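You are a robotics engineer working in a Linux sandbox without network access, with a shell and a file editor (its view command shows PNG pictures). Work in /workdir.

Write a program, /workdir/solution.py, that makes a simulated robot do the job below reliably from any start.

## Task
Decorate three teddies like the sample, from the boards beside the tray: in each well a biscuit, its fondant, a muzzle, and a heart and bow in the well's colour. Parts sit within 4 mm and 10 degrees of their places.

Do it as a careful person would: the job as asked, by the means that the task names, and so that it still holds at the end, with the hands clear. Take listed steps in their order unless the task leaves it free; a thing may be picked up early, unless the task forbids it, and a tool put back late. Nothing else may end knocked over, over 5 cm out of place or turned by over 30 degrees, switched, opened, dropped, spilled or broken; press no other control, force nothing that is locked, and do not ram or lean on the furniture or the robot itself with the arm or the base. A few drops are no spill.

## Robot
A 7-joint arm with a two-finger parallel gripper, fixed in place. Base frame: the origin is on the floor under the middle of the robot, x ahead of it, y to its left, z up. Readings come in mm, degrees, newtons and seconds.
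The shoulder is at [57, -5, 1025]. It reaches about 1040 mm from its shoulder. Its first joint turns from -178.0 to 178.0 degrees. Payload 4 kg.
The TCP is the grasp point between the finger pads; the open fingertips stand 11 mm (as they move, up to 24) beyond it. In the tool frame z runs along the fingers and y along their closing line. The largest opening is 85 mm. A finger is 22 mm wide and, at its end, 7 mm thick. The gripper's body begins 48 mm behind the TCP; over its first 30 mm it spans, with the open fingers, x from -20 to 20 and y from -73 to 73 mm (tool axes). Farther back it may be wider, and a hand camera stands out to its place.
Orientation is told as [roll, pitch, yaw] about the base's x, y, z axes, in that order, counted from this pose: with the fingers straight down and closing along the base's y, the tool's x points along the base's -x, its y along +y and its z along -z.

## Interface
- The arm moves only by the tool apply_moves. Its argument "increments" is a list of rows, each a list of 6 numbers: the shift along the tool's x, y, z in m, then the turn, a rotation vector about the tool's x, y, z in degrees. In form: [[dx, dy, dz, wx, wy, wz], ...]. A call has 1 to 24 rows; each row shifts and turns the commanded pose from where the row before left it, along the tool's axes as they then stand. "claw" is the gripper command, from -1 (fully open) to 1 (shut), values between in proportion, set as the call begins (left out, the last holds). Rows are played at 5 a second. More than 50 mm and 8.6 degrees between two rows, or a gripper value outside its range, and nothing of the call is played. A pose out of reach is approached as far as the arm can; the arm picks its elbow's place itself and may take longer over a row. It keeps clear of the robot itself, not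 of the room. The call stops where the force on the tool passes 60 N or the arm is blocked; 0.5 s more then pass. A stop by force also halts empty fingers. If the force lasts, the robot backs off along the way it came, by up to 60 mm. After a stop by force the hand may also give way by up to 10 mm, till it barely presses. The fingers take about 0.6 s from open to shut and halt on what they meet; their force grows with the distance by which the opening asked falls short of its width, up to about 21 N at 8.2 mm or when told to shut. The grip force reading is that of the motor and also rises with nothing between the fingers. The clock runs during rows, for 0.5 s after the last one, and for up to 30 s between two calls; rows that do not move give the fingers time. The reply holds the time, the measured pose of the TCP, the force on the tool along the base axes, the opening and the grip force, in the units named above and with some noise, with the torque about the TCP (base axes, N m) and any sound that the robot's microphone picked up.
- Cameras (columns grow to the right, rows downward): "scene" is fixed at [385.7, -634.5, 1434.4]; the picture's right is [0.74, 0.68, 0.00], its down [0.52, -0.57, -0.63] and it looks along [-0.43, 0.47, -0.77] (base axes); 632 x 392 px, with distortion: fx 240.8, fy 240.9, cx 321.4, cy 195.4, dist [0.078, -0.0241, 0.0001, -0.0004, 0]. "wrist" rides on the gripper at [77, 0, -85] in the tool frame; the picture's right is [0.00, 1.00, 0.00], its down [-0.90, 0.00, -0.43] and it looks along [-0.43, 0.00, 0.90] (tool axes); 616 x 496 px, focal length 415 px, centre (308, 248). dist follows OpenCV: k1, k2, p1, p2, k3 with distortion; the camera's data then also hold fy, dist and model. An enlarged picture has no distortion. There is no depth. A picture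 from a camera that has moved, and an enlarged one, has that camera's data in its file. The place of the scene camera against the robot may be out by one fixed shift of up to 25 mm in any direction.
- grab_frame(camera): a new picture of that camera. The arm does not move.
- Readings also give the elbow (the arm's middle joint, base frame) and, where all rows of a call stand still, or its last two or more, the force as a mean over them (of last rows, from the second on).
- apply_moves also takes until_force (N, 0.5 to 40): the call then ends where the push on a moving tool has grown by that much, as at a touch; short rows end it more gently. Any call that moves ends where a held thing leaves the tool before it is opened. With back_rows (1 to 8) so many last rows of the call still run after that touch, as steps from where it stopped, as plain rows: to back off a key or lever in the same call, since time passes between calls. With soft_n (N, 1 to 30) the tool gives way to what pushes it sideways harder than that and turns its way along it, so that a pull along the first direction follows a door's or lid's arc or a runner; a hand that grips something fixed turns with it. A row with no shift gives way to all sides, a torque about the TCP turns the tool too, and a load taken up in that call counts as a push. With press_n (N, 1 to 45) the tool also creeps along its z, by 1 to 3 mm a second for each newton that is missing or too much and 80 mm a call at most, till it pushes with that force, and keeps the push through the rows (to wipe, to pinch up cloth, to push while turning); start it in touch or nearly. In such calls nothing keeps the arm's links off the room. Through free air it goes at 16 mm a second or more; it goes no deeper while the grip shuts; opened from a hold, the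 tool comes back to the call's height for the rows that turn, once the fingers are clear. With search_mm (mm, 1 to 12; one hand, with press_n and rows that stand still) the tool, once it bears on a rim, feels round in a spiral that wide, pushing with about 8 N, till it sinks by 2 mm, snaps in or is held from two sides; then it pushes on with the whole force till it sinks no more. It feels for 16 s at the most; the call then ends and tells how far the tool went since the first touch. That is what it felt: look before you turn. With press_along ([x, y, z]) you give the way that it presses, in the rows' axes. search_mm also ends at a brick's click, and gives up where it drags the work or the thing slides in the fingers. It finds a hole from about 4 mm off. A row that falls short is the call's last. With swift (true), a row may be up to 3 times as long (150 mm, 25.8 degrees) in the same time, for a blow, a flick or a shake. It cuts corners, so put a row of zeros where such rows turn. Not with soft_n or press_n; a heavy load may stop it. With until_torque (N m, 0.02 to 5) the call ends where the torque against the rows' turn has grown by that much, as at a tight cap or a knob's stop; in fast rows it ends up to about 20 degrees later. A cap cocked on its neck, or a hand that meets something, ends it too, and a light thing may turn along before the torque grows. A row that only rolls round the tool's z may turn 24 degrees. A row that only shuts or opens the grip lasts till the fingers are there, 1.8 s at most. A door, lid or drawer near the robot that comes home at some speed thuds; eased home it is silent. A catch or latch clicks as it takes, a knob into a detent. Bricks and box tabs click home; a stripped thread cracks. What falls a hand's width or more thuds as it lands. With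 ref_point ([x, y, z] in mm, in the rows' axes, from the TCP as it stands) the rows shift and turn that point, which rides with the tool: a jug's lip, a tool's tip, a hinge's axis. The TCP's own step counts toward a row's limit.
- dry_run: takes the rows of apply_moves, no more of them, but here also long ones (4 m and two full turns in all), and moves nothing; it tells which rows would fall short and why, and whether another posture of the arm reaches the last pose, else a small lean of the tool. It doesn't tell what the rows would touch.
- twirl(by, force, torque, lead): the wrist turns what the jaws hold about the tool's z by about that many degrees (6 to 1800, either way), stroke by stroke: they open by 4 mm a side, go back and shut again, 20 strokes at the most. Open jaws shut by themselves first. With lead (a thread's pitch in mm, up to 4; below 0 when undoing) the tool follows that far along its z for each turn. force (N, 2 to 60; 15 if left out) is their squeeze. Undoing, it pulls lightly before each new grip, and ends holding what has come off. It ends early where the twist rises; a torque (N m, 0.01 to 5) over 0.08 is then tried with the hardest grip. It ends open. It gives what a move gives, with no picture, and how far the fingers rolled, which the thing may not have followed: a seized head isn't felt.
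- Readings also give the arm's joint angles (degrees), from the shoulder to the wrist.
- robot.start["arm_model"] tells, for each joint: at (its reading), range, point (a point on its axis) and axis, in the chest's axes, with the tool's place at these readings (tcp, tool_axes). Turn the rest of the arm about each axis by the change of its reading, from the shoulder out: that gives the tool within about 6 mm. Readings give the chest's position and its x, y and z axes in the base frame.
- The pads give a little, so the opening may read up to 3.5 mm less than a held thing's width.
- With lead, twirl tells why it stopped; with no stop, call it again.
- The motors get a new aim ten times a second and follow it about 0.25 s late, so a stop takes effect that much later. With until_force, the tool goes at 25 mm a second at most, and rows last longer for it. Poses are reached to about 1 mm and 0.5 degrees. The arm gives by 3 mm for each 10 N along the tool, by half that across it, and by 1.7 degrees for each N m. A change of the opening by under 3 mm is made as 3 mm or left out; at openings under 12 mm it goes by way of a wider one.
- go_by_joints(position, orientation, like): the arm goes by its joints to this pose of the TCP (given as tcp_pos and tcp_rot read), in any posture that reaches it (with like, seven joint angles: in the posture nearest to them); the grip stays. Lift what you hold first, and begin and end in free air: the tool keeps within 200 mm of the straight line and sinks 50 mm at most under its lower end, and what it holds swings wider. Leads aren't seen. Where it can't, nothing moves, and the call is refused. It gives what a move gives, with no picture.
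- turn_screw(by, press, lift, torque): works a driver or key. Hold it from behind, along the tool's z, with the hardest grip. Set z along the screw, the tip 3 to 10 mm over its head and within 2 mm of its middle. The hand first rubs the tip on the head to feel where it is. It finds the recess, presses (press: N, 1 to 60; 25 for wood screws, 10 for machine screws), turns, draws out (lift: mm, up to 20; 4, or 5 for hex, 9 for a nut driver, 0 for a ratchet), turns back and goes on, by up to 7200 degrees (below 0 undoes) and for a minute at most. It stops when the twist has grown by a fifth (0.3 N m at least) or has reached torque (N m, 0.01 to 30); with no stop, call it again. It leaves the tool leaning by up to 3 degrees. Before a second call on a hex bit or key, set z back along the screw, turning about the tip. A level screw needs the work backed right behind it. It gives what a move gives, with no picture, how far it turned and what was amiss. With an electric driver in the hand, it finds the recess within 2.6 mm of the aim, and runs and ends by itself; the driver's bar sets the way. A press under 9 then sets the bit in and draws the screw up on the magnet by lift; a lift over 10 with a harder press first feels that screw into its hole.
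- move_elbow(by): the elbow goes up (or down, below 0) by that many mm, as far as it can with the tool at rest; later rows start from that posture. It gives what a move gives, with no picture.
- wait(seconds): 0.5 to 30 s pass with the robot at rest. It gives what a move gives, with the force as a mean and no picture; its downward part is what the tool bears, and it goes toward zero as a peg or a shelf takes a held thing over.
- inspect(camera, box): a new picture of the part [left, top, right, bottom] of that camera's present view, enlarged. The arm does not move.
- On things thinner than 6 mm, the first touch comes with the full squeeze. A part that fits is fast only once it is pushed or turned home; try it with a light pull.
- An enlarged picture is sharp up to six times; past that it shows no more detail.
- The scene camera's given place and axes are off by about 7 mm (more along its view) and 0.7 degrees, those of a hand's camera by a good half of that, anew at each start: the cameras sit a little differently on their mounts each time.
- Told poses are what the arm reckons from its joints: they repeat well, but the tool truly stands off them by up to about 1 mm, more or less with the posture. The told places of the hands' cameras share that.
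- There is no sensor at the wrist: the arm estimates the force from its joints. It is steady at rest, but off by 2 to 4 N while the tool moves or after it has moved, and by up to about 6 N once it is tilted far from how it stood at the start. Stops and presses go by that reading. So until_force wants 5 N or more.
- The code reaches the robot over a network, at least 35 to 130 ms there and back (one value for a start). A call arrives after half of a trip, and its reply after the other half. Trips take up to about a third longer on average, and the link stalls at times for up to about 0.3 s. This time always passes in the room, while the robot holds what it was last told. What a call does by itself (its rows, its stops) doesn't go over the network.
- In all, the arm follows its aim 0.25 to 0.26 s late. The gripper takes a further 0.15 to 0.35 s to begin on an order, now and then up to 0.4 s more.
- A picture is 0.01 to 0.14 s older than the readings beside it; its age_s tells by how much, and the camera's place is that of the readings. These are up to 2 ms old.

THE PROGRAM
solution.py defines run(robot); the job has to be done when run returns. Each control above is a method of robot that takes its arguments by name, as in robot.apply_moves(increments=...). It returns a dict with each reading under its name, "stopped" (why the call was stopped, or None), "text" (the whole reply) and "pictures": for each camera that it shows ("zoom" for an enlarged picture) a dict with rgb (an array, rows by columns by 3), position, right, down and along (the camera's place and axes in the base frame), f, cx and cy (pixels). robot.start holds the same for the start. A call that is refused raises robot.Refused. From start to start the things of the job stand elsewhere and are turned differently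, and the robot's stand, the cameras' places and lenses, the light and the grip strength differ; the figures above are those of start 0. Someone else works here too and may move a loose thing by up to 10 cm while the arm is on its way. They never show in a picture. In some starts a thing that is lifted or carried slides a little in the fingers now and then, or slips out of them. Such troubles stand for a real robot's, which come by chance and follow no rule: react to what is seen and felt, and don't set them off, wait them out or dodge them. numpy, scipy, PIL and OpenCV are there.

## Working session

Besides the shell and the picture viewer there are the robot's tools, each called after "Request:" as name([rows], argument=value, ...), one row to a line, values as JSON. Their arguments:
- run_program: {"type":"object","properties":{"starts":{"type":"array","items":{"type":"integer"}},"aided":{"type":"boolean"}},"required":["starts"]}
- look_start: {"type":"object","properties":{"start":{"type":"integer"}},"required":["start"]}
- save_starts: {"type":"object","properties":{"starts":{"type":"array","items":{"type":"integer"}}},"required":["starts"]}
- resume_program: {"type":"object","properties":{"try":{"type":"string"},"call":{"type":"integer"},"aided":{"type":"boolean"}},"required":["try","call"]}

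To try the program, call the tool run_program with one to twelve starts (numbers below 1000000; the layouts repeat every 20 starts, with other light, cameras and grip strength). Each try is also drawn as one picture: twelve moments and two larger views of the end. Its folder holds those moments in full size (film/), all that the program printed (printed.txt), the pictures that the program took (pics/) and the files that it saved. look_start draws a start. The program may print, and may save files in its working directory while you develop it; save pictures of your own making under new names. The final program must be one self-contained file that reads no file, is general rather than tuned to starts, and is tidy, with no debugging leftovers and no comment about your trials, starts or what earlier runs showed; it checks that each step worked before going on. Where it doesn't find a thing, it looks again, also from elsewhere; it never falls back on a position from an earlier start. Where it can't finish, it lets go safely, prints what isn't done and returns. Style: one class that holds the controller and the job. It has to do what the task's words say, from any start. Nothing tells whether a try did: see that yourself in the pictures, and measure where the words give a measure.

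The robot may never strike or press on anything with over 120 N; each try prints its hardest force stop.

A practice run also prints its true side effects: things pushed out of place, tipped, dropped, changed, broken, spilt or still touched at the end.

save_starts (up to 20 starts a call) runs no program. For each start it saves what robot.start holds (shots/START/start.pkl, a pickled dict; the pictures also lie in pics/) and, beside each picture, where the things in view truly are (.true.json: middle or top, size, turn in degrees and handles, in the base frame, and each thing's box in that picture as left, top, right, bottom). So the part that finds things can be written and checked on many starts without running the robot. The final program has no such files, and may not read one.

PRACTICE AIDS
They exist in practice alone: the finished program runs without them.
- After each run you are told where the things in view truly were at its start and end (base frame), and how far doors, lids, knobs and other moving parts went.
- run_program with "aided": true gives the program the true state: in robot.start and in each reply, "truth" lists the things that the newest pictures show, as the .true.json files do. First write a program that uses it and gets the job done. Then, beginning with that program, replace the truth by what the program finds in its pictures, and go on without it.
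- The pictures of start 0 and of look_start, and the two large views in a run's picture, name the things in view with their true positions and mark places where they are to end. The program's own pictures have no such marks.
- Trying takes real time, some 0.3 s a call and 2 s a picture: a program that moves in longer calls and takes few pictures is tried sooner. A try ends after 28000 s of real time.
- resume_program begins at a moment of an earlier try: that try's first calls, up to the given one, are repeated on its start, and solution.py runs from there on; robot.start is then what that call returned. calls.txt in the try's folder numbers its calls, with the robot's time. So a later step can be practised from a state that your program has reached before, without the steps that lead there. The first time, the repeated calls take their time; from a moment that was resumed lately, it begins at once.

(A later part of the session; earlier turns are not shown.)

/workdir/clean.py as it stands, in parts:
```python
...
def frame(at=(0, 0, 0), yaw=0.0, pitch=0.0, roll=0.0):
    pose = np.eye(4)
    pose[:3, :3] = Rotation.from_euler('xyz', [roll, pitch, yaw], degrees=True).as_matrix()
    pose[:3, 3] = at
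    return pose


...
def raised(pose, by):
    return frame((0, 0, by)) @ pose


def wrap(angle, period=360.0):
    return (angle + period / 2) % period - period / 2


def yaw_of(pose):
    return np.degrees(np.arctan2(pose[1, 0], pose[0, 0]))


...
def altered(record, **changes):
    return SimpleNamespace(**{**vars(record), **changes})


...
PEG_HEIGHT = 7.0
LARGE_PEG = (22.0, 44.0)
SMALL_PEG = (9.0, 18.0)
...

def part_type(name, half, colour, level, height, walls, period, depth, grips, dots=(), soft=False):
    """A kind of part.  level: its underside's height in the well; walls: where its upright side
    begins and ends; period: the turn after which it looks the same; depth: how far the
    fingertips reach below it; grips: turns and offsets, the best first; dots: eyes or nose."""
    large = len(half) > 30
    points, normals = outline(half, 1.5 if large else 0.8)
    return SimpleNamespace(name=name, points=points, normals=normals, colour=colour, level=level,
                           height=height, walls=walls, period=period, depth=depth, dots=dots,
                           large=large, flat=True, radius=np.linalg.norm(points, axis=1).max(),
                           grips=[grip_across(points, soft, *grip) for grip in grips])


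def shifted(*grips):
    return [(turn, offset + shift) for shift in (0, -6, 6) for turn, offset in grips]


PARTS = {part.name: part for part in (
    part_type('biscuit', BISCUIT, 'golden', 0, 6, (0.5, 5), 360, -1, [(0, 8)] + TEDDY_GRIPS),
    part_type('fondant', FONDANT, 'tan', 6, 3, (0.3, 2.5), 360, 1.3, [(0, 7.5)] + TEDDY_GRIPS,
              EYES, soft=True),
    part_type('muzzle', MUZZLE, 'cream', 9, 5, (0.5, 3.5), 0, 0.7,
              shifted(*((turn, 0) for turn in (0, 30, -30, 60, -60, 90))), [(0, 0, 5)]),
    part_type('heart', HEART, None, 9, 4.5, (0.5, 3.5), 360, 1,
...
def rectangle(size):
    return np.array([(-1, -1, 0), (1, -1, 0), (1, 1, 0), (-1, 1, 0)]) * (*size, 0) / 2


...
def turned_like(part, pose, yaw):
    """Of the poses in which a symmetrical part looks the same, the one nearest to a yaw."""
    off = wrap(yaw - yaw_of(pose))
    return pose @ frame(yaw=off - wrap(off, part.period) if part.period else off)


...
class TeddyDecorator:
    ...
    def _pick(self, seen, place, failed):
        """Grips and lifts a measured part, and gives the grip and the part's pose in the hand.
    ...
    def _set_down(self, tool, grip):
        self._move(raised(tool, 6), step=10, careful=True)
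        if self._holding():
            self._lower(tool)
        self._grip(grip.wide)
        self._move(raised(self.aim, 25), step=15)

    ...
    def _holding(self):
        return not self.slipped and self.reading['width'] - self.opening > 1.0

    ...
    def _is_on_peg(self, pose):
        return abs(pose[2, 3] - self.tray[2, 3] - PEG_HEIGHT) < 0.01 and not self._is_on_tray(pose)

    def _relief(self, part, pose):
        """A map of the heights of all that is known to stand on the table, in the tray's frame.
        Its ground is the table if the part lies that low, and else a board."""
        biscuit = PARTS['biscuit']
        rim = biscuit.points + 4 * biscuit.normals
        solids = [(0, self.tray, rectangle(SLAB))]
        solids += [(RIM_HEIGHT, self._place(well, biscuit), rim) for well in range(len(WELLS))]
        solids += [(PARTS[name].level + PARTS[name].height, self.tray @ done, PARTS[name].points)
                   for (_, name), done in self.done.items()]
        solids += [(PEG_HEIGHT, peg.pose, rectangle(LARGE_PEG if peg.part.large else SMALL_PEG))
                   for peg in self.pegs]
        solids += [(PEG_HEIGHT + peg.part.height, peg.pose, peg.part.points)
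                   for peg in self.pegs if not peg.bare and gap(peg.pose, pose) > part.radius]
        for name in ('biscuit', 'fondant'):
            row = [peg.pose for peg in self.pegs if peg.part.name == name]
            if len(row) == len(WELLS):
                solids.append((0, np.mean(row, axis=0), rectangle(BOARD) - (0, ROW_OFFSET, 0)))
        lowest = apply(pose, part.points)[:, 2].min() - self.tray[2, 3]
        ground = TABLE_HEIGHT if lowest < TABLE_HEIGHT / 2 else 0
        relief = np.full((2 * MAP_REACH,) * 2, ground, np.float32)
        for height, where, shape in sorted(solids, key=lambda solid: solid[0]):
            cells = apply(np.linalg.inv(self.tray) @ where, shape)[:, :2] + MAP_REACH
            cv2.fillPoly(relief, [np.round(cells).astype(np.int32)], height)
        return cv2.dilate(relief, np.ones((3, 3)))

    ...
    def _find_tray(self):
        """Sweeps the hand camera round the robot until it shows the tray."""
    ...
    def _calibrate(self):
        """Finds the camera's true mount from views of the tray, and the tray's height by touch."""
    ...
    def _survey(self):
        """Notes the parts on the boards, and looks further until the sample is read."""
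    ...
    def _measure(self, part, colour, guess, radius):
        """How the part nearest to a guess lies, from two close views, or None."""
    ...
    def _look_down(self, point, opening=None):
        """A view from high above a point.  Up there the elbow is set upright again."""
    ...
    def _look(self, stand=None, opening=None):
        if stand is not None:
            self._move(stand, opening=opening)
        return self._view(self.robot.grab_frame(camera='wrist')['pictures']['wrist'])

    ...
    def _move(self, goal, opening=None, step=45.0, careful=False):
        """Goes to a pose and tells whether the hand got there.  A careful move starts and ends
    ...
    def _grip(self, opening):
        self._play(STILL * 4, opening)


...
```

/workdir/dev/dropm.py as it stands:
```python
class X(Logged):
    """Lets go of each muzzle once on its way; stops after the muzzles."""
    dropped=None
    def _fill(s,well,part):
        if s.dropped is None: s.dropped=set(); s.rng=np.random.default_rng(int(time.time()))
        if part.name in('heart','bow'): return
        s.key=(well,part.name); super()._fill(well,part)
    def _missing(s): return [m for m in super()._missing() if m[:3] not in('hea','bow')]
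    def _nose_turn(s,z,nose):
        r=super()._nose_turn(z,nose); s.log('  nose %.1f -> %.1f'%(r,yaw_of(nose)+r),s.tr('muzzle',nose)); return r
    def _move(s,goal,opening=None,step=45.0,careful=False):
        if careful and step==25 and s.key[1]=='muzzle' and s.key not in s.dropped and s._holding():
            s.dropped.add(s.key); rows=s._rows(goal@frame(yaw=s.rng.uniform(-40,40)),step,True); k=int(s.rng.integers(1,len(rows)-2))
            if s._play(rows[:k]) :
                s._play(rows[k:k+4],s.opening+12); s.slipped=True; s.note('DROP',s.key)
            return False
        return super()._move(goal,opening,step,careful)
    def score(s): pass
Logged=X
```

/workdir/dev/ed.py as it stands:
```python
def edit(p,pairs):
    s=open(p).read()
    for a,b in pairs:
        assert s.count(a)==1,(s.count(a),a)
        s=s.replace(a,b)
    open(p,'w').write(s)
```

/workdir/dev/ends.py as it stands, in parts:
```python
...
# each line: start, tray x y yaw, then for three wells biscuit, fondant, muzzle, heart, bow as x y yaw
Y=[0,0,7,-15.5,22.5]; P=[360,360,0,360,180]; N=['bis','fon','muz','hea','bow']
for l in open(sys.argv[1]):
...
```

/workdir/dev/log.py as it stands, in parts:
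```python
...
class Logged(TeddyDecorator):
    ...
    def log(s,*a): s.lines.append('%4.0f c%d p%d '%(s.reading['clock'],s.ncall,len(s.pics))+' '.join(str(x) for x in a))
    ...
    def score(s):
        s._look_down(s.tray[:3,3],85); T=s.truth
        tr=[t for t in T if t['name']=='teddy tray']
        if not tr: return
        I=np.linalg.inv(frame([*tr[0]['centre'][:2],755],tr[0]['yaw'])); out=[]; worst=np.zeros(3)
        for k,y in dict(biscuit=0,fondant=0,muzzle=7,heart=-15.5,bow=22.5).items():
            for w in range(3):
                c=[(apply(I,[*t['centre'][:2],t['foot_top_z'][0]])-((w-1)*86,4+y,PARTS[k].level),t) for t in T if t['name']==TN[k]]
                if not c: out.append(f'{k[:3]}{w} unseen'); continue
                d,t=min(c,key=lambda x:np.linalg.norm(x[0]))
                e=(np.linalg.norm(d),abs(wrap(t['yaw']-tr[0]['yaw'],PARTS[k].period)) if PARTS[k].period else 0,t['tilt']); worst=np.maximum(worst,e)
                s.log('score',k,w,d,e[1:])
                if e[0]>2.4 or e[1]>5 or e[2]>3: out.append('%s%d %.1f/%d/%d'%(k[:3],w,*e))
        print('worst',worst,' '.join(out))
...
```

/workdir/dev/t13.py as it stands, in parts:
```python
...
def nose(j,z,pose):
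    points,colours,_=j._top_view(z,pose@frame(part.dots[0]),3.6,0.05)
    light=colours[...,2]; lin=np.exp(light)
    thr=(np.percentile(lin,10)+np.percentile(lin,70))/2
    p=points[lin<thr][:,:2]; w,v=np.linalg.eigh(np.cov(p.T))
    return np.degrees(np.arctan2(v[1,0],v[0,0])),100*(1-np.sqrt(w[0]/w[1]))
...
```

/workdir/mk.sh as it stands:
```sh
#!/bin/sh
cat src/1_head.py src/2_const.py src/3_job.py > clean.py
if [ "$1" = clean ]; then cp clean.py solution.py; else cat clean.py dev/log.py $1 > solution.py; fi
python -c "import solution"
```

```bash
cd /workdir && python - <<'E'
import glob,re,collections
n=collections.Counter(); big=[]
for f in sorted(glob.glob('runs/*/log.txt')):
    if int(f[5:8])<25 or int(f[5:8])>=60: continue
    for l in open(f):
        m=re.search(r'held (\w+) \[(.*?)\] \((.*?) y(\S+) t(\S+)\)(.*)',l)
        if not m: continue
        try: d=[float(x) for x in m[2].split()]
        except: continue
        n[m[1]]+=1
        t=re.search(r'y(-?\d+) t(\d+)',m[6])
        dy=(float(t[1])-float(m[4])+90)%180-90 if t else 0
        if abs(d[-1])>3 or abs(dy)>5 or max(map(abs,d[:2]))>2.5: big.append((f[5:-8],m[1],d,round(dy),t and t[2]))
print(n)
for b in big: print(b)
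E
```

```text
Counter({'fondant': 184, 'biscuit': 134, 'muzzle': 132, 'heart': 106, 'bow': 102})
('025_start114', 'muzzle', [0.5, -0.8, -0.0, -0.0], 17, '0')
('025_start114', 'muzzle', [0.1, 0.1, -0.2, -0.0], 6, '19')
('025_start114', 'muzzle', [1.0, 0.0, -0.0, 0.0], 16, '0')
('025_start114', 'heart', [0.6, 0.2, -0.4, -12.6], 11, '161')
('025_start114', 'heart', [-1.3, -1.5, -0.0, -5.5], 6, '0')
('025_start114', 'bow', [0.3, -3.4, 0.0, 6.2], 2, '179')
('025_start115', 'muzzle', [-0.5, -0.2, -0.9, 0.0], 11, '0')
('025_start115', 'muzzle', [0.3, 0.6, -0.0, -0.0], -36, '17')
('025_start115', 'muzzle', [0.1, 0.1, -0.1, -0.0], -53, '0')
('025_start115', 'heart', [2.6, -1.6, -1.0, 2.5], 0, '0')
('025_start115', 'bow', [-1.2, 0.4, 0.0, 6.2], -6, '3')
('025_start116', 'muzzle', [-0.1, 0.1, -0.2, -0.0], 22, '0')
('025_start116', 'muzzle', [-0.3, 0.3, -0.7, -0.0], 21, '0')
('025_start116', 'muzzle', [0.1, 0.2, -0.5, 0.0], 25, '0')
('025_start117', 'bow', [-7.4, 1.1, -0.0, -13.4], 13, '0')
('025_start118', 'muzzle', [0.5, 0.8, -1.7, -0.0], 16, '0')
('025_start118', 'muzzle', [0.3, 0.2, -0.4, 0.0], 17, '0')
('025_start118', 'muzzle', [0.2, -0.6, -0.0, -0.0], 20, '0')
('025_start119', 'muzzle', [-0.0, 0.0, 0.0, -0.0], -34, '180')
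('025_start119', 'muzzle', [-0.3, 0.4, -0.8, -0.0], -40, '0')
('025_start119', 'muzzle', [-0.0, 0.3, -0.6, 0.0], 8, '0')
('025_start119', 'heart', [0.1, 0.6, -0.2, -4.0], 4, '0')
('027_start114', 'muzzle', [-0.1, 0.1, -0.3, -0.0], 39, '0')
('027_start114', 'muzzle', [1.3, 0.1, -0.3, 0.0], 15, '22')
('027_start114', 'muzzle', [0.4, -0.1, 0.0, -0.0], -51, '180')
('027_start114', 'muzzle', [0.5, 0.1, -0.2, 0.0], -45, '0')
('027_start114', 'heart', [-2.1, -2.6, -1.0, -0.9], 2, '180')
('027_start117', 'muzzle', [-0.8, 0.2, -0.3, -0.0], 5, '0')
('027_start117', 'muzzle', [-0.2, 0.3, -0.5, -0.0], 30, '180')
('027_start117', 'muzzle', [-0.3, 0.2, -0.5, -0.0], 14, '0')
('027_start120', 'muzzle', [0.6, -0.1, 0.0, -0.0], -56, '0')
('027_start120', 'muzzle', [0.0, 0.0, 0.0, -0.0], -22, '180')
('027_start120', 'muzzle', [1.0, 0.2, -0.4, -0.0], -50, '0')
('027_start120', 'muzzle', [-0.0, 0.0, -0.0, -0.0], -31, '180')
('027_start120', 'muzzle', [0.3, 0.2, -0.3, -0.0], -17, '0')
('027_start121', 'muzzle', [0.7, 5.6, -1.7, 0.0], 65, '180')
('027_start121', 'muzzle', [0.4, 0.1, -0.3, -0.0], -43, '0')
('027_start121', 'muzzle', [-0.3, 0.4, -0.8, -0.0], 19, '0')
('027_start121', 'muzzle', [-0.4, 1.1, -0.9, -0.0], 32, '0')
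('027_start121', 'heart', [1.4, 1.6, -0.7, 4.8], -5, '0')
('027_start122', 'muzzle', [-0.3, -0.0, 0.0, -0.0], -15, '180')
('027_start122', 'muzzle', [0.3, 0.3, -0.5, 0.0], -75, '0')
('027_start122', 'muzzle', [-0.3, 0.1, -0.2, 0.0], 31, '180')
('027_start122', 'muzzle', [0.6, 0.3, -0.6, -0.0], 67, '0')
('027_start122', 'muzzle', [-0.6, -0.0, -0.0, -0.0], 48, '180')
('027_start122', 'muzzle', [-0.4, 0.3, -0.6, 0.0], 44, '0')
('027_start122', 'muzzle', [0.7, 0.3, -0.8, 0.0], 67, '0')
('027_start122', 'muzzle', [-0.4, 0.1, -0.3, -0.0], -76, '0')
('027_start123', 'muzzle', [0.5, 0.4, -0.8, -0.0], -12, '0')
('027_start123', 'muzzle', [0.7, 0.2, -0.5, -0.0], -14, '0')
('027_start123', 'muzzle', [1.0, 0.2, -0.5, -0.0], -62, '0')
('028_start117', 'muzzle', [2.0, -0.7, -0.0, -0.0], 22, '1')
('028_start117', 'muzzle', [-0.0, -0.0, -0.0, 0.0], 75, '180')
('028_start117', 'muzzle', [-0.7, 0.3, -0.6, -0.0], 15, '0')
('028_start117', 'muzzle', [0.0, 0.1, -0.2, -0.0], -14, '0')
('028_start122', 'muzzle', [-0.7, -0.4, 0.0, -0.0], 15, '0')
('028_start122', 'muzzle', [-0.4, 0.6, -0.9, 0.0], 56, '0')
('028_start122', 'muzzle', [0.0, 0.0, 0.0, 0.0], 15, '0')
('028_start124', 'muzzle', [0.0, 0.0, 0.0, 0.0], -9, '0')
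('028_start124', 'muzzle', [-0.5, 0.0, -0.0, 0.0], -29, '0')
('028_start124', 'muzzle', [0.7, 0.1, -0.0, -0.0], -38, '1')
('028_start124', 'muzzle', [0.4, 0.1, -0.2, -0.0], -29, '0')
('028_start125', 'muzzle', [0.2, 0.3, -0.6, -0.0], -14, '0')
('028_start125', 'muzzle', [-0.1, -0.8, -0.1, -0.0], 54, '0')
('028_start125', 'bow', [-1.1, 0.6, 0.0, 6.5], -7, '0')
('037_start127', 'muzzle', [-0.6, 0.4, -0.9, -0.0], -5, '0')
('037_start128', 'muzzle', [-0.4, 0.2, -0.4, 0.0], 8, '0')
('037_start128', 'muzzle', [0.5, 0.3, -0.6, -0.0], 8, '0')
('037_start128', 'muzzle', [0.1, 0.3, -0.6, 0.0], 8, '0')
('037_start129', 'muzzle', [0.0, 0.1, -0.2, 0.0], 5, '0')
('037_start129', 'muzzle', [-0.3, 0.3, -0.7, -0.0], 5, '0')
('037_start129', 'muzzle', [-0.3, 0.4, -0.8, 0.0], 5, '0')
('037_start133', 'muzzle', [1.0, 0.4, -0.9, 0.0], -10, '0')
('037_start133', 'muzzle', [1.1, 0.1, -0.1, 0.0], -10, '0')
('037_start133', 'muzzle', [1.0, 0.1, -0.3, -0.0], -10, '0')
('043_start139', 'biscuit', [0.1, 3.8, -1.7, 0.0], 0, '1')
('045_start150', 'muzzle', [-0.9, 1.0, -0.9, -0.0], 19, '180')
('045_start150', 'muzzle', [-0.5, 0.3, -0.6, 0.0], 75, '0')
('045_start150', 'bow', [-0.0, -0.1, 0.0, 3.3], -4, '0')
('045_start152', 'muzzle', [0.1, -0.3, 0.0, 0.0], 15, '2')
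('045_start152', 'muzzle', [0.5, 0.3, 0.0, -0.0], -44, '0')
('045_start152', 'heart', [-0.0, 0.0, 0.0, -0.0], 46, '27')
('045_start152', 'heart', [0.4, -1.1, -0.0, 5.0], -3, '2')
('045_start152', 'muzzle', [-0.5, 0.5, -1.1, -0.0], 10, '0')
('045_start153', 'muzzle', [0.0, -0.0, 0.0, 0.0], -31, '27')
('045_start153', 'muzzle', [0.3, 0.5, -1.2, 0.0], -9, '0')
('045_start153', 'muzzle', [-0.3, 0.2, -0.5, -0.0], -6, '0')
('045_start153', 'heart', [0.2, 0.8, -1.0, -5.6], -5, '0')
('047_start160', 'muzzle', [0.4, 0.2, -0.4, -0.0], 20, '1')
('048_start160', 'muzzle', [0.0, -0.0, 0.0, 0.0], 30, '156')
('048_start160', 'muzzle', [3.3, -2.4, -0.0, 0.0], 16, '180')
('048_start160', 'muzzle', [0.4, 0.6, -1.3, 0.0], -12, '0')
('048_start160', 'muzzle', [0.1, 0.1, -0.2, -0.0], -9, '0')
('048_start174', 'muzzle', [0.3, 0.4, -0.8, 0.0], -75, '0')
('048_start174', 'muzzle', [-0.2, 0.1, -0.2, -0.0], 60, '180')
('048_start174', 'muzzle', [0.4, 0.1, -0.1, 0.0], 17, '0')
('048_start174', 'muzzle', [-0.4, 0.4, -0.8, 0.0], 68, '180')
('048_start174', 'muzzle', [-0.0, 0.5, -1.0, 0.0], 15, '0')
```

```bash
cd /workdir && ./mk.sh clean && cmp solution.py good_049.py && echo same; grep -n "SLIP" runs/0[34]*/log.txt | cut -c1-110 | head -30
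```

```text
same
runs/031_start117/log.txt:9: 103 c56 p16 !! stop SLIP [717.5, 270.5, 781.9] 44.4
runs/031_start117/log.txt:13: 130 c75 p18 !! stop SLIP [780.1, 218.3, 781.3] 35.6
runs/032_start117/log.txt:6: 104 c51 p14 !! stop SLIP [653.1, 321.0, 781.9] 38.4
runs/032_start117/log.txt:10: 127 c68 p16 !! stop SLIP [718.0, 271.0, 781.8] 37.2
runs/033_start117/log.txt:6: 110 c57 p14 !! stop SLIP [655.5, 319.8, 780.8] 36.0
runs/033_start119/log.txt:6: 132 c71 p14 !! stop SLIP [674.3, 172.7, 781.7] 36.0
runs/035_start117/log.txt:41: 286 c209 p48 !! stop SLIP [712.0, 271.6, 781.5] 34.4
runs/035_start117/log.txt:55: 352 c265 p60 !! stop SLIP [764.4, 201.7, 778.0] 54.4
runs/035_start119/log.txt:76: 519 c385 p82 !! stop SLIP [759.3, 34.1, 777.9] 52.8
runs/036_start117/log.txt:43: 300 c222 p50 !! stop SLIP [716.7, 271.3, 781.5] 35.2
runs/036_start117/log.txt:51: 331 c249 p56 !! stop SLIP [779.8, 218.2, 779.2] 38.0
runs/037_start126/log.txt:124: 473 c344 p88 !! stop SLIP [568.2, 231.3, 799.7] 16.4
runs/037_start132/log.txt:113: 421 c298 p76 !! stop SLIP [549.2, 231.2, 800.5] 16.4
runs/041_start308/log.txt:46: 200 c133 p37 !! stop SLIP [635.1, 271.6, 798.7] 34.4
runs/041_start308/log.txt:79: 292 c195 p52 !! stop SLIP [637.4, 200.5, 800.3] 33.3
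runs/042_start117/log.txt:54: 311 c217 p47 !! stop SLIP [429.1, 394.9, 782.1] 48.8
runs/043_start138/log.txt:56: 219 c146 p40 !! stop SLIP [524.7, 373.7, 782.0] 50.4
runs/043_start138/log.txt:103: 376 c266 p69 !! stop SLIP [510.9, 384.1, 783.9] 50.4
runs/044_start142/log.txt:17:  96 c48 p17 !! stop SLIP [525.1, 247.2, 787.4] 38.0
runs/045_start151/log.txt:60: 235 c153 p40 !! stop SLIP [578.4, 193.4, 782.0] 37.7
runs/045_start151/log.txt:73: 272 c178 p46 !! stop SLIP [559.8, 199.8, 779.7] 51.3
runs/045_start151/log.txt:122: 430 c294 p75 !! stop SLIP [452.0, 346.6, 785.2] 44.9
runs/045_start151/log.txt:135: 467 c320 p81 !! stop SLIP [435.7, 359.3, 781.9] 50.7
runs/045_start152/log.txt:51: 201 c130 p35 !! stop SLIP [294.0, 603.9, 801.0] 37.6
runs/045_start152/log.txt:201: 736 c540 p133 !! stop SLIP [427.6, 318.3, 800.4] 14.9
runs/045_start152/log.txt:451:1606 c1283 p370 !! stop SLIP [560.4, 209.7, 800.2] 16.5
runs/045_start152/log.txt:468:1661 c1323 p380 !! stop SLIP [590.7, 196.9, 800.9] 15.2
runs/045_start152/log.txt:562:1933 c1523 p449 !! stop SLIP [503.7, 347.2, 793.5] 13.5
runs/045_start153/log.txt:14:  78 c43 p16 !! stop SLIP [351.6, 552.9, 799.6] 37.6
runs/047_start174/log.txt:23: 129 c79 p23 !! stop SLIP [375.3, 360.3, 801.8] 6.6
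```

```bash
cd /workdir && grep ' measure' runs/060_start326/log.txt | sed -n '3p;6p;9p' | cut -c1-120; grep ' measure' runs/060_start322/log.txt | sed -n '24p;27p;30p' | cut -c1-120; python - <<'E'
import pickle,cv2,numpy as np,glob
# the pictures in the hand at the end of the original start 322's first muzzle carry
fs=sorted(glob.glob('runs/049_start322/pics/*_wrist.png'),key=lambda f:int(f.split('/')[-1].split('_')[0]))
print([f.split('/')[-1][:3] for f in fs if 215<int(f.split('/')[-1].split('_')[0])<290])
E
```

```text
 119 c76 p22  measure muzzle 0 (184.6 588.0 762.6 y-42.0 t0.0) true(184 588 z762-767 y-45 t0) [-195.1 -100.8    6.5] 
 189 c131 p31  measure muzzle 0 (183.8 588.9 762.6 y-42.0 t0.0) true(183 589 z762-767 y-29 t0) [-196.4 -100.8    6.5] 
 265 c192 p40  measure muzzle 0 (184.6 588.3 762.6 y-42.0 t0.0) true(184 588 z762-767 y-29 t0) [-195.3 -100.7    6.5] 
 669 c456 p85  measure muzzle 0 (203.7 485.1 762.0 y-36.0 t0.0) true(205 485 z762-767 y-39 t0) [-208.2 -121.4   18.6] 
 746 c511 p94  measure muzzle 0 (204.3 484.0 762.0 y-36.0 t0.0) true(205 484 z762-767 y-39 t0) [-206.9 -121.6   18.6] 
 827 c570 p103  measure muzzle 0 (204.1 484.4 762.0 y-36.0 t0.0) true(205 484 z762-767 y-57 t0) [-207.3 -121.5   18.6] 
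['216', '218', '221', '230', '238', '241', '243', '246', '256', '262', '266', '268', '271', '278', '285', '288']
```

```bash
cd /workdir && cat > dev/x11.py <<'E'
class X(Logged):
    """Picks each muzzle off its peg again and again in two ways and logs its true turn."""
    WAYS=((0,0.7),(15,-0.5)); N=64
    def tt(s,T):
        c=[t for t in s.truth if t['name']=='sugar muzzle']
        return min(c,key=lambda t:np.linalg.norm(np.array(t['centre'][:2])-T[:2,3])) if c else {'yaw':0,'tilt':99}
    def run(s):
        s._find_tray(); s._calibrate(); s._survey(); s.well=0
        part=PARTS['muzzle']; pegs=list(s.stock['muzzle','cream']); out=[]; homes={}; count=Counter(); at=None; ws={}
        for c in range(s.N):
            k=(c//4)%len(pegs); th,part.depth=s.WAYS[(c+c//12)%2]
            if c%4==0 or at is None:
                seen=s._measure(part,'cream',pegs[k],15)
                if seen is None or not seen.face_up or not s._is_on_peg(seen.pose): at=None; continue
                at=seen.pose[:3,3].copy()
            y0=s.tt(seen.pose)['yaw']; home=homes.setdefault(k,at)
            pose=frame(at,y0+th); place=frame(home,y0+th); seen=altered(seen,pose=pose); at=None
            count[th]+=1
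            held=s._pick(seen,place,[])
            if not held:
                s._look(); t=s.tt(pose); out.append(f'{c}/{th}:pickfail{wrap(t["yaw"]-y0):.0f}t{t["tilt"]}'); continue
            grip,hold=held; w=s.reading['width']; up=s.aim.copy(); ws.setdefault(th,[]).append(w)
            s._move(frame((s.tray[0,3]*.5+up[0,3]*.5,s.tray[1,3]*.5+up[1,3]*.5,up[2,3]))@frame(-up[:3,3])@up,step=25,careful=True)
            if s._holding(): s._move(up,step=25,careful=True)
            if not s._holding():
                s._grip(40); s._look_down(s.aim[:3,3]); t=s.tt(s.aim); out.append(f'{c}/{th}:SLIP{wrap(t["yaw"]-y0):.0f}t{t["tilt"]}'); continue
            w2=s.reading['width']
            s._set_down(raised(place@np.linalg.inv(hold),0.5),grip); s._look(); t=s.tt(pose); d=wrap(t['yaw']-y0)
            if abs(d)>2 or s.slipped: out.append(f'{c}/{th}:{d:.0f}t{t["tilt"]}(w{w:.1f},{w2:.1f})'+'S'*s.slipped)
            else: at=home
        print(dict(count),{k:(v[0],v[-1]) for k,v in ws.items()},' '.join(out))
    def score(s): pass
Logged=X
E
./mk.sh dev/x11.py
```

```text
(no output)
```

Request:
run_program(starts=[322,326,314,315,308,325,132,126], aided=true)

```text
start 322: the program ran to its end; ended at 1548 s after 995 calls; force stops 0; side effects: none; picture: runs/062_start322/film.png
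truly, at the start (base frame, mm): teddy tray middle [465.0, 310.0, 754.0], turned -55.0 degrees; bare teddy biscuit middle [203.0, 612.0, 765.0], turned -39.0 degrees; fondant teddy cover middle [654.0, 192.0, 764.0], turned -47.0 degrees; sugar muzzle middle [205.0, 485.0, 764.0], turned -39.0 degrees; tummy heart middle [692.0, 33.0, 764.0], turned -47.0 degrees; sugar bow middle [588.0, 99.0, 765.0], turned -47.0 degrees; bare teddy biscuit middle [266.0, 560.0, 765.0], turned -39.0 degrees; fondant teddy cover middle [711.0, 133.0, 764.0], turned -47.0 degrees; sugar muzzle middle [240.0, 456.0, 764.0], turned -39.0 degrees; tummy heart middle [582.0, 149.0, 764.0], turned -47.0 degrees; sugar bow middle [643.0, 41.0, 765.0], turned -47.0 degrees; bare teddy biscuit middle [330.0, 508.0, 765.0], turned -39.0 degrees; fondant teddy cover middle [767.0, 73.0, 764.0], turned -47.0 degrees; sugar muzzle middle [275.0, 428.0, 764.0], turned -39.0 degrees; tummy heart middle [637.0, 91.0, 764.0], turned -47.0 degrees; sugar bow middle [698.0, -17.0, 764.0], turned -47.0 degrees
truly, at the end (base frame, mm): teddy tray middle [465.0, 310.0, 754.0], turned -55.0 degrees; bare teddy biscuit middle [203.0, 612.0, 765.0], turned -39.0 degrees; fondant teddy cover middle [654.0, 192.0, 764.0], turned -47.0 degrees; sugar muzzle middle [205.0, 484.0, 764.0], turned -39.0 degrees; tummy heart middle [692.0, 33.0, 764.0], turned -47.0 degrees; sugar bow middle [588.0, 99.0, 765.0], turned -47.0 degrees; bare teddy biscuit middle [266.0, 560.0, 765.0], turned -39.0 degrees; fondant teddy cover middle [711.0, 133.0, 764.0], turned -47.0 degrees; sugar muzzle middle [240.0, 456.0, 764.0], turned -39.0 degrees; tummy heart middle [582.0, 149.0, 764.0], turned -47.0 degrees; sugar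 bow middle [643.0, 41.0, 765.0], turned -47.0 degrees; bare teddy biscuit middle [330.0, 508.0, 765.0], turned -39.0 degrees; fondant teddy cover middle [767.0, 73.0, 764.0], turned -47.0 degrees; sugar muzzle middle [274.0, 429.0, 764.0], turned -39.0 degrees; tummy heart middle [637.0, 91.0, 764.0], turned -47.0 degrees; sugar bow middle [698.0, -17.0, 764.0], turned -47.0 degrees
truly, parts that move: kitchen scale tare button slides from 0 (shut) to 2 (open) mm: -0 at the start, -0 to -0 on the way, -0 at the end
{0: 32, 15: 32} {0: (13.3, 13.3), 15: (12.9, 12.9)} 
cpu 46 pics 110 notes 1 slips 0

start 326: the program ran to its end; ended at 1040 s after 732 calls; force stops 0; side effects: none; picture: runs/062_start326/film.png
truly, at the start (base frame, mm): teddy tray middle [438.0, 437.0, 754.0], turned -48.0 degrees; bare teddy biscuit middle [195.0, 714.0, 765.0], turned -45.0 degrees; fondant teddy cover middle [594.0, 303.0, 764.0], turned -41.0 degrees; sugar muzzle middle [184.0, 588.0, 764.0], turned -45.0 degrees; tummy heart middle [649.0, 149.0, 764.0], turned -41.0 degrees; sugar bow middle [538.0, 204.0, 765.0], turned -41.0 degrees; bare teddy biscuit middle [253.0, 656.0, 765.0], turned -45.0 degrees; fondant teddy cover middle [656.0, 250.0, 764.0], turned -41.0 degrees; sugar muzzle middle [216.0, 556.0, 764.0], turned -45.0 degrees; tummy heart middle [527.0, 253.0, 764.0], turned -41.0 degrees; sugar bow middle [599.0, 152.0, 765.0], turned -41.0 degrees; bare teddy biscuit middle [311.0, 598.0, 765.0], turned -45.0 degrees; fondant teddy cover middle [719.0, 197.0, 764.0], turned -41.0 degrees; sugar muzzle middle [248.0, 524.0, 764.0], turned -45.0 degrees; tummy heart middle [588.0, 201.0, 764.0], turned -41.0 degrees; sugar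 bow middle [659.0, 100.0, 764.0], turned -41.0 degrees
truly, at the end (base frame, mm): teddy tray middle [438.0, 437.0, 754.0], turned -48.0 degrees; bare teddy biscuit middle [195.0, 714.0, 765.0], turned -45.0 degrees; sugar muzzle middle [261.0, 544.0, 757.0], turned -29.0 degrees; bare teddy biscuit middle [253.0, 656.0, 765.0], turned -45.0 degrees; sugar muzzle middle [216.0, 556.0, 764.0], turned -56.0 degrees; bare teddy biscuit middle [311.0, 598.0, 765.0], turned -45.0 degrees; fondant teddy cover middle [719.0, 197.0, 764.0], turned -41.0 degrees; sugar muzzle middle [248.0, 525.0, 764.0], turned -45.0 degrees; biscuit board middle [216.0, 620.0, 756.0], turned -45.0 degrees; sample teddy middle [129.0, 646.0, 763.0], turned -45.0 degrees; fondant bear middle [309.0, 756.0, 758.0]; heart cutter middle [530.0, 741.0, 760.0], turned -45.0 degrees; rolling board middle [275.0, 877.0, 753.0], turned -45.0 degrees; rolling pin middle [643.0, 487.0, 763.0], turned 170.0 degrees; teddy bear cutter middle [551.0, 789.0, 758.0], turned -45.0 degrees; fondant heart middle [656.0, 640.0, 759.0]
truly, parts that move: pink gift box lid turns from 0 (shut) to 125 (open) degrees: -0 at the start, -0 to -0 on the way, -0 at the end
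{0: 23, 15: 22} {0: (13.2, 13.2), 15: (12.9, 12.9)} 8/0:SLIP0t0 30/0:SLIP-11t0
cpu 40 pics 104 notes 21 slips 2

start 314: the program ran to its end; ended at 1440 s after 961 calls; force stops 0; side effects: none; picture: runs/062_start314/film.png
truly, at the start (base frame, mm): teddy tray middle [469.0, 395.0, 754.0], turned -62.0 degrees; bare teddy biscuit middle [212.0, 701.0, 765.0], turned -51.0 degrees; fondant teddy cover middle [640.0, 250.0, 764.0], turned -41.0 degrees; sugar muzzle middle [189.0, 576.0, 764.0], turned -51.0 degrees; tummy heart middle [694.0, 95.0, 764.0], turned -41.0 degrees; sugar bow middle [584.0, 151.0, 765.0], turned -41.0 degrees; bare teddy biscuit middle [264.0, 637.0, 765.0], turned -51.0 degrees; fondant teddy cover middle [702.0, 197.0, 764.0], turned -41.0 degrees; sugar muzzle middle [218.0, 541.0, 764.0], turned -51.0 degrees; tummy heart middle [573.0, 200.0, 764.0], turned -41.0 degrees; sugar bow middle [644.0, 99.0, 765.0], turned -41.0 degrees; bare teddy biscuit middle [316.0, 574.0, 765.0], turned -51.0 degrees; fondant teddy cover middle [764.0, 143.0, 764.0], turned -41.0 degrees; sugar muzzle middle [247.0, 506.0, 764.0], turned -51.0 degrees; tummy heart middle [634.0, 147.0, 764.0], turned -41.0 degrees; sugar bow middle [705.0, 47.0, 764.0], turned -41.0 degrees
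truly, at the end (base frame, mm): teddy tray middle [469.0, 395.0, 754.0], turned -62.0 degrees; bare teddy biscuit middle [212.0, 700.0, 765.0], turned -50.0 degrees; sugar muzzle middle [190.0, 575.0, 764.0], turned -81.0 degrees; bare teddy biscuit middle [264.0, 637.0, 765.0], turned -50.0 degrees; fondant teddy cover middle [702.0, 197.0, 764.0], turned -41.0 degrees; sugar muzzle middle [217.0, 541.0, 764.0], turned -51.0 degrees; bare teddy biscuit middle [316.0, 574.0, 765.0], turned -50.0 degrees; fondant teddy cover middle [764.0, 143.0, 764.0], turned -41.0 degrees; sugar muzzle middle [247.0, 506.0, 764.0], turned -50.0 degrees; biscuit board middle [224.0, 604.0, 756.0], turned -51.0 degrees; sample teddy middle [140.0, 638.0, 763.0], turned -51.0 degrees; fondant bear middle [344.0, 720.0, 758.0]; fondant bear middle [296.0, 766.0, 758.0]; fondant trimming middle [228.0, 824.0, 758.0]; rolled fondant sheet middle [398.0, 808.0, 758.0]; rolling board middle [311.0, 842.0, 753.0], turned -45.0 degrees
truly, parts that move: pink gift box lid turns from 0 (shut) to 125 (open) degrees: -0 at the start, -0 to -0 on the way, -0 at the end
{0: 32, 15: 32} {0: (13.7, 13.7), 15: (13.3, 13.3)} 34/0:-15t0(w13.7,13.7)S 47/0:-13t0(w13.7,13.3) 59/15:pickfail-2t0
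cpu 46 pics 112 notes 3 slips 2

start 315: the program ran to its end; ended at 927 s after 696 calls; force stops 0; side effects: none; picture: runs/062_start315/film.png
truly, at the start (base frame, mm): teddy tray middle [430.0, 360.0, 754.0], turned -45.0 degrees; bare teddy biscuit middle [195.0, 644.0, 765.0], turned -45.0 degrees; fondant teddy cover middle [616.0, 216.0, 764.0], turned -45.0 degrees; sugar muzzle middle [184.0, 517.0, 764.0], turned -45.0 degrees; tummy heart middle [658.0, 58.0, 764.0], turned -45.0 degrees; sugar bow middle [552.0, 121.0, 765.0], turned -45.0 degrees; bare teddy biscuit middle [253.0, 586.0, 765.0], turned -45.0 degrees; fondant teddy cover middle [674.0, 158.0, 764.0], turned -45.0 degrees; sugar muzzle middle [216.0, 485.0, 764.0], turned -45.0 degrees; tummy heart middle [545.0, 171.0, 764.0], turned -45.0 degrees; sugar bow middle [609.0, 65.0, 765.0], turned -45.0 degrees; bare teddy biscuit middle [311.0, 528.0, 765.0], turned -45.0 degrees; fondant teddy cover middle [732.0, 100.0, 764.0], turned -45.0 degrees; sugar muzzle middle [248.0, 453.0, 764.0], turned -45.0 degrees; tummy heart middle [602.0, 114.0, 764.0], turned -45.0 degrees; sugar bow middle [666.0, 8.0, 764.0], turned -45.0 degrees
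truly, at the end (base frame, mm): teddy tray middle [430.0, 360.0, 754.0], turned -45.0 degrees; bare teddy biscuit middle [195.0, 644.0, 765.0], turned -45.0 degrees; fondant teddy cover middle [616.0, 216.0, 764.0], turned -45.0 degrees; sugar muzzle middle [205.0, 505.0, 757.0], turned 164.0 degrees; tummy heart middle [658.0, 58.0, 764.0], turned -45.0 degrees; sugar bow middle [552.0, 121.0, 765.0], turned -45.0 degrees; bare teddy biscuit middle [253.0, 586.0, 765.0], turned -45.0 degrees; fondant teddy cover middle [674.0, 158.0, 764.0], turned -45.0 degrees; sugar muzzle middle [295.0, 442.0, 755.0], turned -29.0 degrees; tummy heart middle [545.0, 171.0, 764.0], turned -45.0 degrees; sugar bow middle [609.0, 65.0, 765.0], turned -45.0 degrees; bare teddy biscuit middle [311.0, 528.0, 765.0], turned -45.0 degrees; fondant teddy cover middle [732.0, 100.0, 764.0], turned -45.0 degrees; sugar muzzle middle [248.0, 454.0, 764.0], turned -53.0 degrees; tummy heart middle [602.0, 114.0, 764.0], turned -45.0 degrees; sugar bow middle [666.0, 8.0, 764.0], turned -45.0 degrees
{0: 19, 15: 20} {0: (13.2, 13.2), 15: (12.8, 12.8)} 5/15:SLIP0t0 24/0:11t0(w13.2,13.2) 44/15:SLIP-151t180 48/0:-19t0(w13.2,13.2)
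cpu 38 pics 110 notes 27 slips 2

start 308: the program ran to its end; ended at 942 s after 642 calls; force stops 0; side effects: none; picture: runs/062_start308/film.png
truly, at the start (base frame, mm): teddy tray middle [552.0, 323.0, 754.0], turned -58.0 degrees; bare teddy biscuit middle [300.0, 614.0, 765.0], turned -51.0 degrees; fondant teddy cover middle [705.0, 179.0, 764.0], turned -38.0 degrees; sugar muzzle middle [277.0, 489.0, 764.0], turned -51.0 degrees; tummy heart middle [768.0, 27.0, 764.0], turned -38.0 degrees; sugar bow middle [654.0, 77.0, 765.0], turned -38.0 degrees; bare teddy biscuit middle [352.0, 550.0, 765.0], turned -51.0 degrees; fondant teddy cover middle [770.0, 129.0, 764.0], turned -38.0 degrees; sugar muzzle middle [306.0, 454.0, 764.0], turned -51.0 degrees; tummy heart middle [641.0, 125.0, 764.0], turned -38.0 degrees; sugar bow middle [718.0, 28.0, 765.0], turned -38.0 degrees; bare teddy biscuit middle [404.0, 487.0, 765.0], turned -51.0 degrees; fondant teddy cover middle [835.0, 79.0, 764.0], turned -38.0 degrees; sugar muzzle middle [335.0, 419.0, 764.0], turned -51.0 degrees; tummy heart middle [704.0, 76.0, 764.0], turned -38.0 degrees; sugar bow middle [781.0, -21.0, 764.0], turned -38.0 degrees
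truly, at the end (base frame, mm): teddy tray middle [506.0, 256.0, 754.0], turned -54.0 degrees; bare teddy biscuit middle [300.0, 614.0, 765.0], turned -50.0 degrees; fondant teddy cover middle [705.0, 179.0, 764.0], turned -38.0 degrees; sugar muzzle middle [277.0, 490.0, 764.0], turned -46.0 degrees; tummy heart middle [768.0, 27.0, 764.0], turned -38.0 degrees; sugar bow middle [654.0, 77.0, 765.0], turned -38.0 degrees; bare teddy biscuit middle [352.0, 551.0, 765.0], turned -51.0 degrees; fondant teddy cover middle [770.0, 129.0, 764.0], turned -38.0 degrees; sugar muzzle middle [362.0, 414.0, 757.0], turned -58.0 degrees; tummy heart middle [641.0, 125.0, 764.0], turned -38.0 degrees; sugar bow middle [718.0, 28.0, 765.0], turned -38.0 degrees; bare teddy biscuit middle [404.0, 487.0, 765.0], turned -51.0 degrees; fondant teddy cover middle [835.0, 79.0, 764.0], turned -38.0 degrees; tummy heart middle [704.0, 76.0, 764.0], turned -38.0 degrees; sugar bow middle [781.0, -21.0, 764.0], turned -38.0 degrees; biscuit board middle [312.0, 518.0, 756.0], turned -50.0 degrees
truly, parts that move: kitchen scale tare button slides from 0 (shut) to 2 (open) mm: -0 at the start, -0 to -0 on the way, -0 at the end
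{0: 18, 15: 18} {0: (12.9, 12.3), 15: (12.0, 12.0)} 0/0:19t0(w12.9,12.9) 9/15:SLIP-8t0 29/15:SLIP-157t180 63/0:-14t0(w12.3,12.0)
cpu 40 pics 106 notes 30 slips 2

start 325: the program ran to its end; ended at 533 s after 434 calls; force stops 0; side effects: none; picture: runs/062_start325/film.png
truly, at the start (base frame, mm): teddy tray middle [536.0, 328.0, 754.0], turned -48.0 degrees; bare teddy biscuit middle [299.0, 609.0, 765.0], turned -49.0 degrees; fondant teddy cover middle [700.0, 189.0, 764.0], turned -37.0 degrees; sugar muzzle middle [279.0, 484.0, 764.0], turned -49.0 degrees; tummy heart middle [764.0, 38.0, 764.0], turned -37.0 degrees; bare teddy biscuit middle [353.0, 547.0, 765.0], turned -49.0 degrees; fondant teddy cover middle [766.0, 140.0, 764.0], turned -37.0 degrees; sugar muzzle middle [308.0, 450.0, 764.0], turned -49.0 degrees; tummy heart middle [636.0, 134.0, 764.0], turned -37.0 degrees; bare teddy biscuit middle [406.0, 485.0, 765.0], turned -49.0 degrees; fondant teddy cover middle [831.0, 90.0, 764.0], turned -37.0 degrees; sugar muzzle middle [338.0, 416.0, 764.0], turned -49.0 degrees; tummy heart middle [700.0, 86.0, 764.0], turned -37.0 degrees; biscuit board middle [313.0, 513.0, 756.0], turned -49.0 degrees; sample teddy middle [228.0, 546.0, 763.0], turned -49.0 degrees
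truly, at the end (base frame, mm): teddy tray middle [536.0, 328.0, 754.0], turned -48.0 degrees; bare teddy biscuit middle [299.0, 609.0, 765.0], turned -49.0 degrees; fondant teddy cover middle [700.0, 189.0, 764.0], turned -37.0 degrees; sugar muzzle middle [348.0, 435.0, 757.0], turned -50.0 degrees; bare teddy biscuit middle [353.0, 547.0, 765.0], turned -49.0 degrees; fondant teddy cover middle [766.0, 140.0, 764.0], turned -37.0 degrees; sugar muzzle middle [382.0, 409.0, 757.0], turned -39.0 degrees; bare teddy biscuit middle [406.0, 485.0, 765.0], turned -49.0 degrees; fondant teddy cover middle [831.0, 90.0, 764.0], turned -37.0 degrees; sugar muzzle middle [383.0, 377.0, 757.0], turned -21.0 degrees; biscuit board middle [313.0, 513.0, 756.0], turned -49.0 degrees; sample teddy middle [228.0, 546.0, 763.0], turned -49.0 degrees; rolled fondant sheet middle [468.0, 737.0, 758.0]; rolling board middle [382.0, 771.0, 753.0], turned -45.0 degrees; heart cutter middle [637.0, 635.0, 760.0], turned -45.0 degrees; fondant lump middle [331.0, 827.0, 768.0]
truly, parts that move: pink gift box lid turns from 0 (shut) to 125 (open) degrees: -0 at the start, -0 to -0 on the way, -0 at the end; kitchen scale tare button slides from 0 (shut) to 2 (open) mm: -0 at the start, -0 to -0 on the way, -0 at the end
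{0: 9, 15: 9} {0: (12.9, 12.9), 15: (12.5, 12.5)} 9/15:SLIP0t0 15/0:SLIP29t90 19/0:SLIP29t90
cpu 33 pics 112 notes 37 slips 3

start 132: the program ran to its end; ended at 1390 s after 956 calls; force stops 0; side effects: none; picture: runs/062_start132/film.png
truly, at the start (base frame, mm): teddy tray middle [447.0, 410.0, 754.0], turned -44.0 degrees; bare teddy biscuit middle [211.0, 691.0, 765.0], turned -43.0 degrees; fondant teddy cover middle [652.0, 258.0, 764.0], turned -48.0 degrees; sugar muzzle middle [205.0, 564.0, 764.0], turned -43.0 degrees; tummy heart middle [687.0, 97.0, 764.0], turned -48.0 degrees; sugar bow middle [584.0, 166.0, 765.0], turned -48.0 degrees; bare teddy biscuit middle [271.0, 635.0, 765.0], turned -43.0 degrees; fondant teddy cover middle [708.0, 197.0, 764.0], turned -48.0 degrees; sugar muzzle middle [238.0, 533.0, 764.0], turned -43.0 degrees; tummy heart middle [580.0, 216.0, 764.0], turned -48.0 degrees; sugar bow middle [638.0, 107.0, 765.0], turned -48.0 degrees; bare teddy biscuit middle [331.0, 579.0, 765.0], turned -43.0 degrees; fondant teddy cover middle [763.0, 136.0, 764.0], turned -48.0 degrees; sugar muzzle middle [271.0, 502.0, 764.0], turned -43.0 degrees; tummy heart middle [633.0, 157.0, 764.0], turned -48.0 degrees; sugar bow middle [692.0, 48.0, 764.0], turned -48.0 degrees
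truly, at the end (base frame, mm): teddy tray middle [447.0, 410.0, 754.0], turned -44.0 degrees; bare teddy biscuit middle [212.0, 691.0, 765.0], turned -43.0 degrees; fondant teddy cover middle [652.0, 258.0, 764.0], turned -48.0 degrees; sugar muzzle middle [216.0, 555.0, 757.0], turned -43.0 degrees; bare teddy biscuit middle [271.0, 635.0, 765.0], turned -43.0 degrees; fondant teddy cover middle [708.0, 197.0, 764.0], turned -48.0 degrees; sugar muzzle middle [239.0, 532.0, 764.0], turned -42.0 degrees; tummy heart middle [580.0, 216.0, 764.0], turned -48.0 degrees; bare teddy biscuit middle [331.0, 579.0, 765.0], turned -43.0 degrees; fondant teddy cover middle [763.0, 136.0, 764.0], turned -48.0 degrees; sugar muzzle middle [273.0, 503.0, 764.0], turned -42.0 degrees; biscuit board middle [236.0, 597.0, 756.0], turned -43.0 degrees; sample teddy middle [148.0, 620.0, 763.0], turned -43.0 degrees; fondant bear middle [344.0, 720.0, 758.0]; fondant bear middle [296.0, 766.0, 758.0]; rolled fondant sheet middle [398.0, 808.0, 758.0]
truly, parts that move: pink gift box lid turns from 0 (shut) to 125 (open) degrees: -0 at the start, -0 to -0 on the way, -0 at the end
{0: 31, 15: 31} {0: (12.8, 12.8), 15: (12.4, 12.4)} 57/15:SLIP0t0
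cpu 46 pics 112 notes 1 slips 1

start 126: the program ran to its end; ended at 1106 s after 837 calls; force stops 0; side effects: none; picture: runs/062_start126/film.png
truly, at the start (base frame, mm): teddy tray middle [438.0, 437.0, 754.0], turned -48.0 degrees; bare teddy biscuit middle [195.0, 714.0, 765.0], turned -45.0 degrees; fondant teddy cover middle [594.0, 303.0, 764.0], turned -41.0 degrees; sugar muzzle middle [185.0, 588.0, 764.0], turned -45.0 degrees; tummy heart middle [649.0, 148.0, 764.0], turned -41.0 degrees; sugar bow middle [538.0, 204.0, 765.0], turned -41.0 degrees; bare teddy biscuit middle [253.0, 656.0, 765.0], turned -45.0 degrees; fondant teddy cover middle [656.0, 250.0, 764.0], turned -41.0 degrees; sugar muzzle middle [216.0, 556.0, 764.0], turned -45.0 degrees; tummy heart middle [527.0, 252.0, 764.0], turned -41.0 degrees; sugar bow middle [599.0, 152.0, 765.0], turned -41.0 degrees; bare teddy biscuit middle [311.0, 598.0, 765.0], turned -45.0 degrees; fondant teddy cover middle [719.0, 196.0, 764.0], turned -41.0 degrees; sugar muzzle middle [248.0, 524.0, 764.0], turned -45.0 degrees; tummy heart middle [588.0, 200.0, 764.0], turned -41.0 degrees; sugar bow middle [660.0, 99.0, 764.0], turned -41.0 degrees
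truly, at the end (base frame, mm): teddy tray middle [438.0, 437.0, 754.0], turned -48.0 degrees; bare teddy biscuit middle [195.0, 714.0, 765.0], turned -45.0 degrees; fondant teddy cover middle [594.0, 303.0, 764.0], turned -41.0 degrees; sugar muzzle middle [185.0, 588.0, 764.0], turned -41.0 degrees; tummy heart middle [649.0, 148.0, 764.0], turned -41.0 degrees; sugar bow middle [538.0, 204.0, 765.0], turned -41.0 degrees; bare teddy biscuit middle [253.0, 656.0, 765.0], turned -45.0 degrees; fondant teddy cover middle [656.0, 250.0, 764.0], turned -41.0 degrees; sugar muzzle middle [217.0, 556.0, 764.0], turned -76.0 degrees; tummy heart middle [527.0, 252.0, 764.0], turned -41.0 degrees; sugar bow middle [599.0, 152.0, 765.0], turned -41.0 degrees; bare teddy biscuit middle [311.0, 598.0, 765.0], turned -45.0 degrees; fondant teddy cover middle [719.0, 196.0, 764.0], turned -41.0 degrees; sugar muzzle middle [263.0, 516.0, 757.0], turned -64.0 degrees; tummy heart middle [588.0, 200.0, 764.0], turned -41.0 degrees; sugar bow middle [660.0, 99.0, 764.0], turned -41.0 degrees
truly, parts that move: kitchen scale tare button slides from 0 (shut) to 2 (open) mm: -0 at the start, -0 to -0 on the way, -0 at the end
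{0: 23, 15: 22} {0: (13.2, 12.4), 15: (12.4, 12.0)} 4/0:SLIP-19t0 24/0:-13t0(w12.8,12.4) 61/0:-17t0(w12.4,12.4)
cpu 45 pics 144 notes 1 slips 1
```

```bash
cd /workdir && cp -r src src_v8 && cat dev/ed.py && python - <<'E'
import sys; sys.path.insert(0,'dev')
from ed import edit
edit('src/2_const.py',[
("def part_type(name, half, colour, level, height, walls, period, depth, grips, dots=(), soft=False):\n",
 "def part_type(name, half, colour, level, height, walls, period, depth, grips, dots=(), soft=False,\n              skew=0):\n"),
("""    fingertips reach below it; grips: turns and offsets, the best first; dots: eyes or nose.\"\"\"""",
 """    fingertips reach below it; grips: turns and offsets, the best first; dots: eyes or nose;
    skew: how far its frame is turned against the teddy's.\"\"\""""),
("""                           large=large, flat=True, radius=np.linalg.norm(points, axis=1).max(),
""","""                           skew=skew, large=large, flat=True,
                           radius=np.linalg.norm(points, axis=1).max(),
"""),
("PARTS = {part.name: part for part in (\n",
 "# The muzzle's rim has twelve faint flats.  Its frame is turned so that every grip lies across\n# two of them, since it may roll when it is held by its corners.\nPARTS = {part.name: part for part in (\n"),
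("""(0.5, 3.5), 0, 0.7,
              shifted(*((turn, 0) for turn in (0, 30, -30, 60, -60, 90))), [(0, 0, 5)]),""",
 """(0.5, 3.5), 0, -0.5,
              shifted(*((turn, 0) for turn in (0, 30, -30, 60, -60, 90))), [(0, 0, 5)], skew=15),"""),
("""the one nearest to a yaw.\"\"\"
    off = wrap(yaw - yaw_of(pose))""","""the one nearest to a teddy's yaw.\"\"\"
    off = wrap(yaw + part.skew - yaw_of(pose))"""),
])
edit('src/3_job.py',[
("""        solids += [(PEG_HEIGHT, peg.pose, rectangle(LARGE_PEG if peg.part.large else SMALL_PEG))
                   for peg in self.pegs]""",
 """        solids += [(PEG_HEIGHT, peg.pose @ frame(yaw=-peg.part.skew),
                    rectangle(LARGE_PEG if peg.part.large else SMALL_PEG)) for peg in self.pegs]"""),
])
edit('dev/log.py',[("PARTS[k].period)) if PARTS[k].period else 0,t['tilt'])","PARTS[k].period or 360)),t['tilt'])")])
edit('dev/ends.py',[("P=[360,360,0,360,180]","P=[360,360,360,360,180]")])
E
./mk.sh && awk 'length>100' clean.py; grep -n "turned_like\|skew" clean.py
```

```text
def edit(p,pairs):
    s=open(p).read()
    for a,b in pairs:
        assert s.count(a)==1,(s.count(a),a)
        s=s.replace(a,b)
    open(p,'w').write(s)
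160:              skew=0):
164:    skew: how far its frame is turned against the teddy's."""
169:                           skew=skew, large=large, flat=True,
185:              shifted(*((turn, 0) for turn in (0, 30, -30, 60, -60, 90))), [(0, 0, 5)], skew=15),
283:def turned_like(part, pose, yaw):
285:    off = wrap(yaw + part.skew - yaw_of(pose))
403:        pose = turned_like(seen.part, seen.pose, yaw_of(self.tray))
650:        solids += [(PEG_HEIGHT, peg.pose @ frame(yaw=-peg.part.skew),
842:            self.layout[part.name] = np.linalg.inv(top) @ turned_like(part, pose, yaw_of(top))
860:                    known.append(turned_like(part, pose, yaw_of(self.tray)))
908:            pose = turned_like(part, pose, yaw_of(self.tray))
922:            pose = turned_like(part, pose, self._heading(pose))
```

```bash
cd /workdir && ./mk.sh dev/dropm.py
```

```text
(no output)
```

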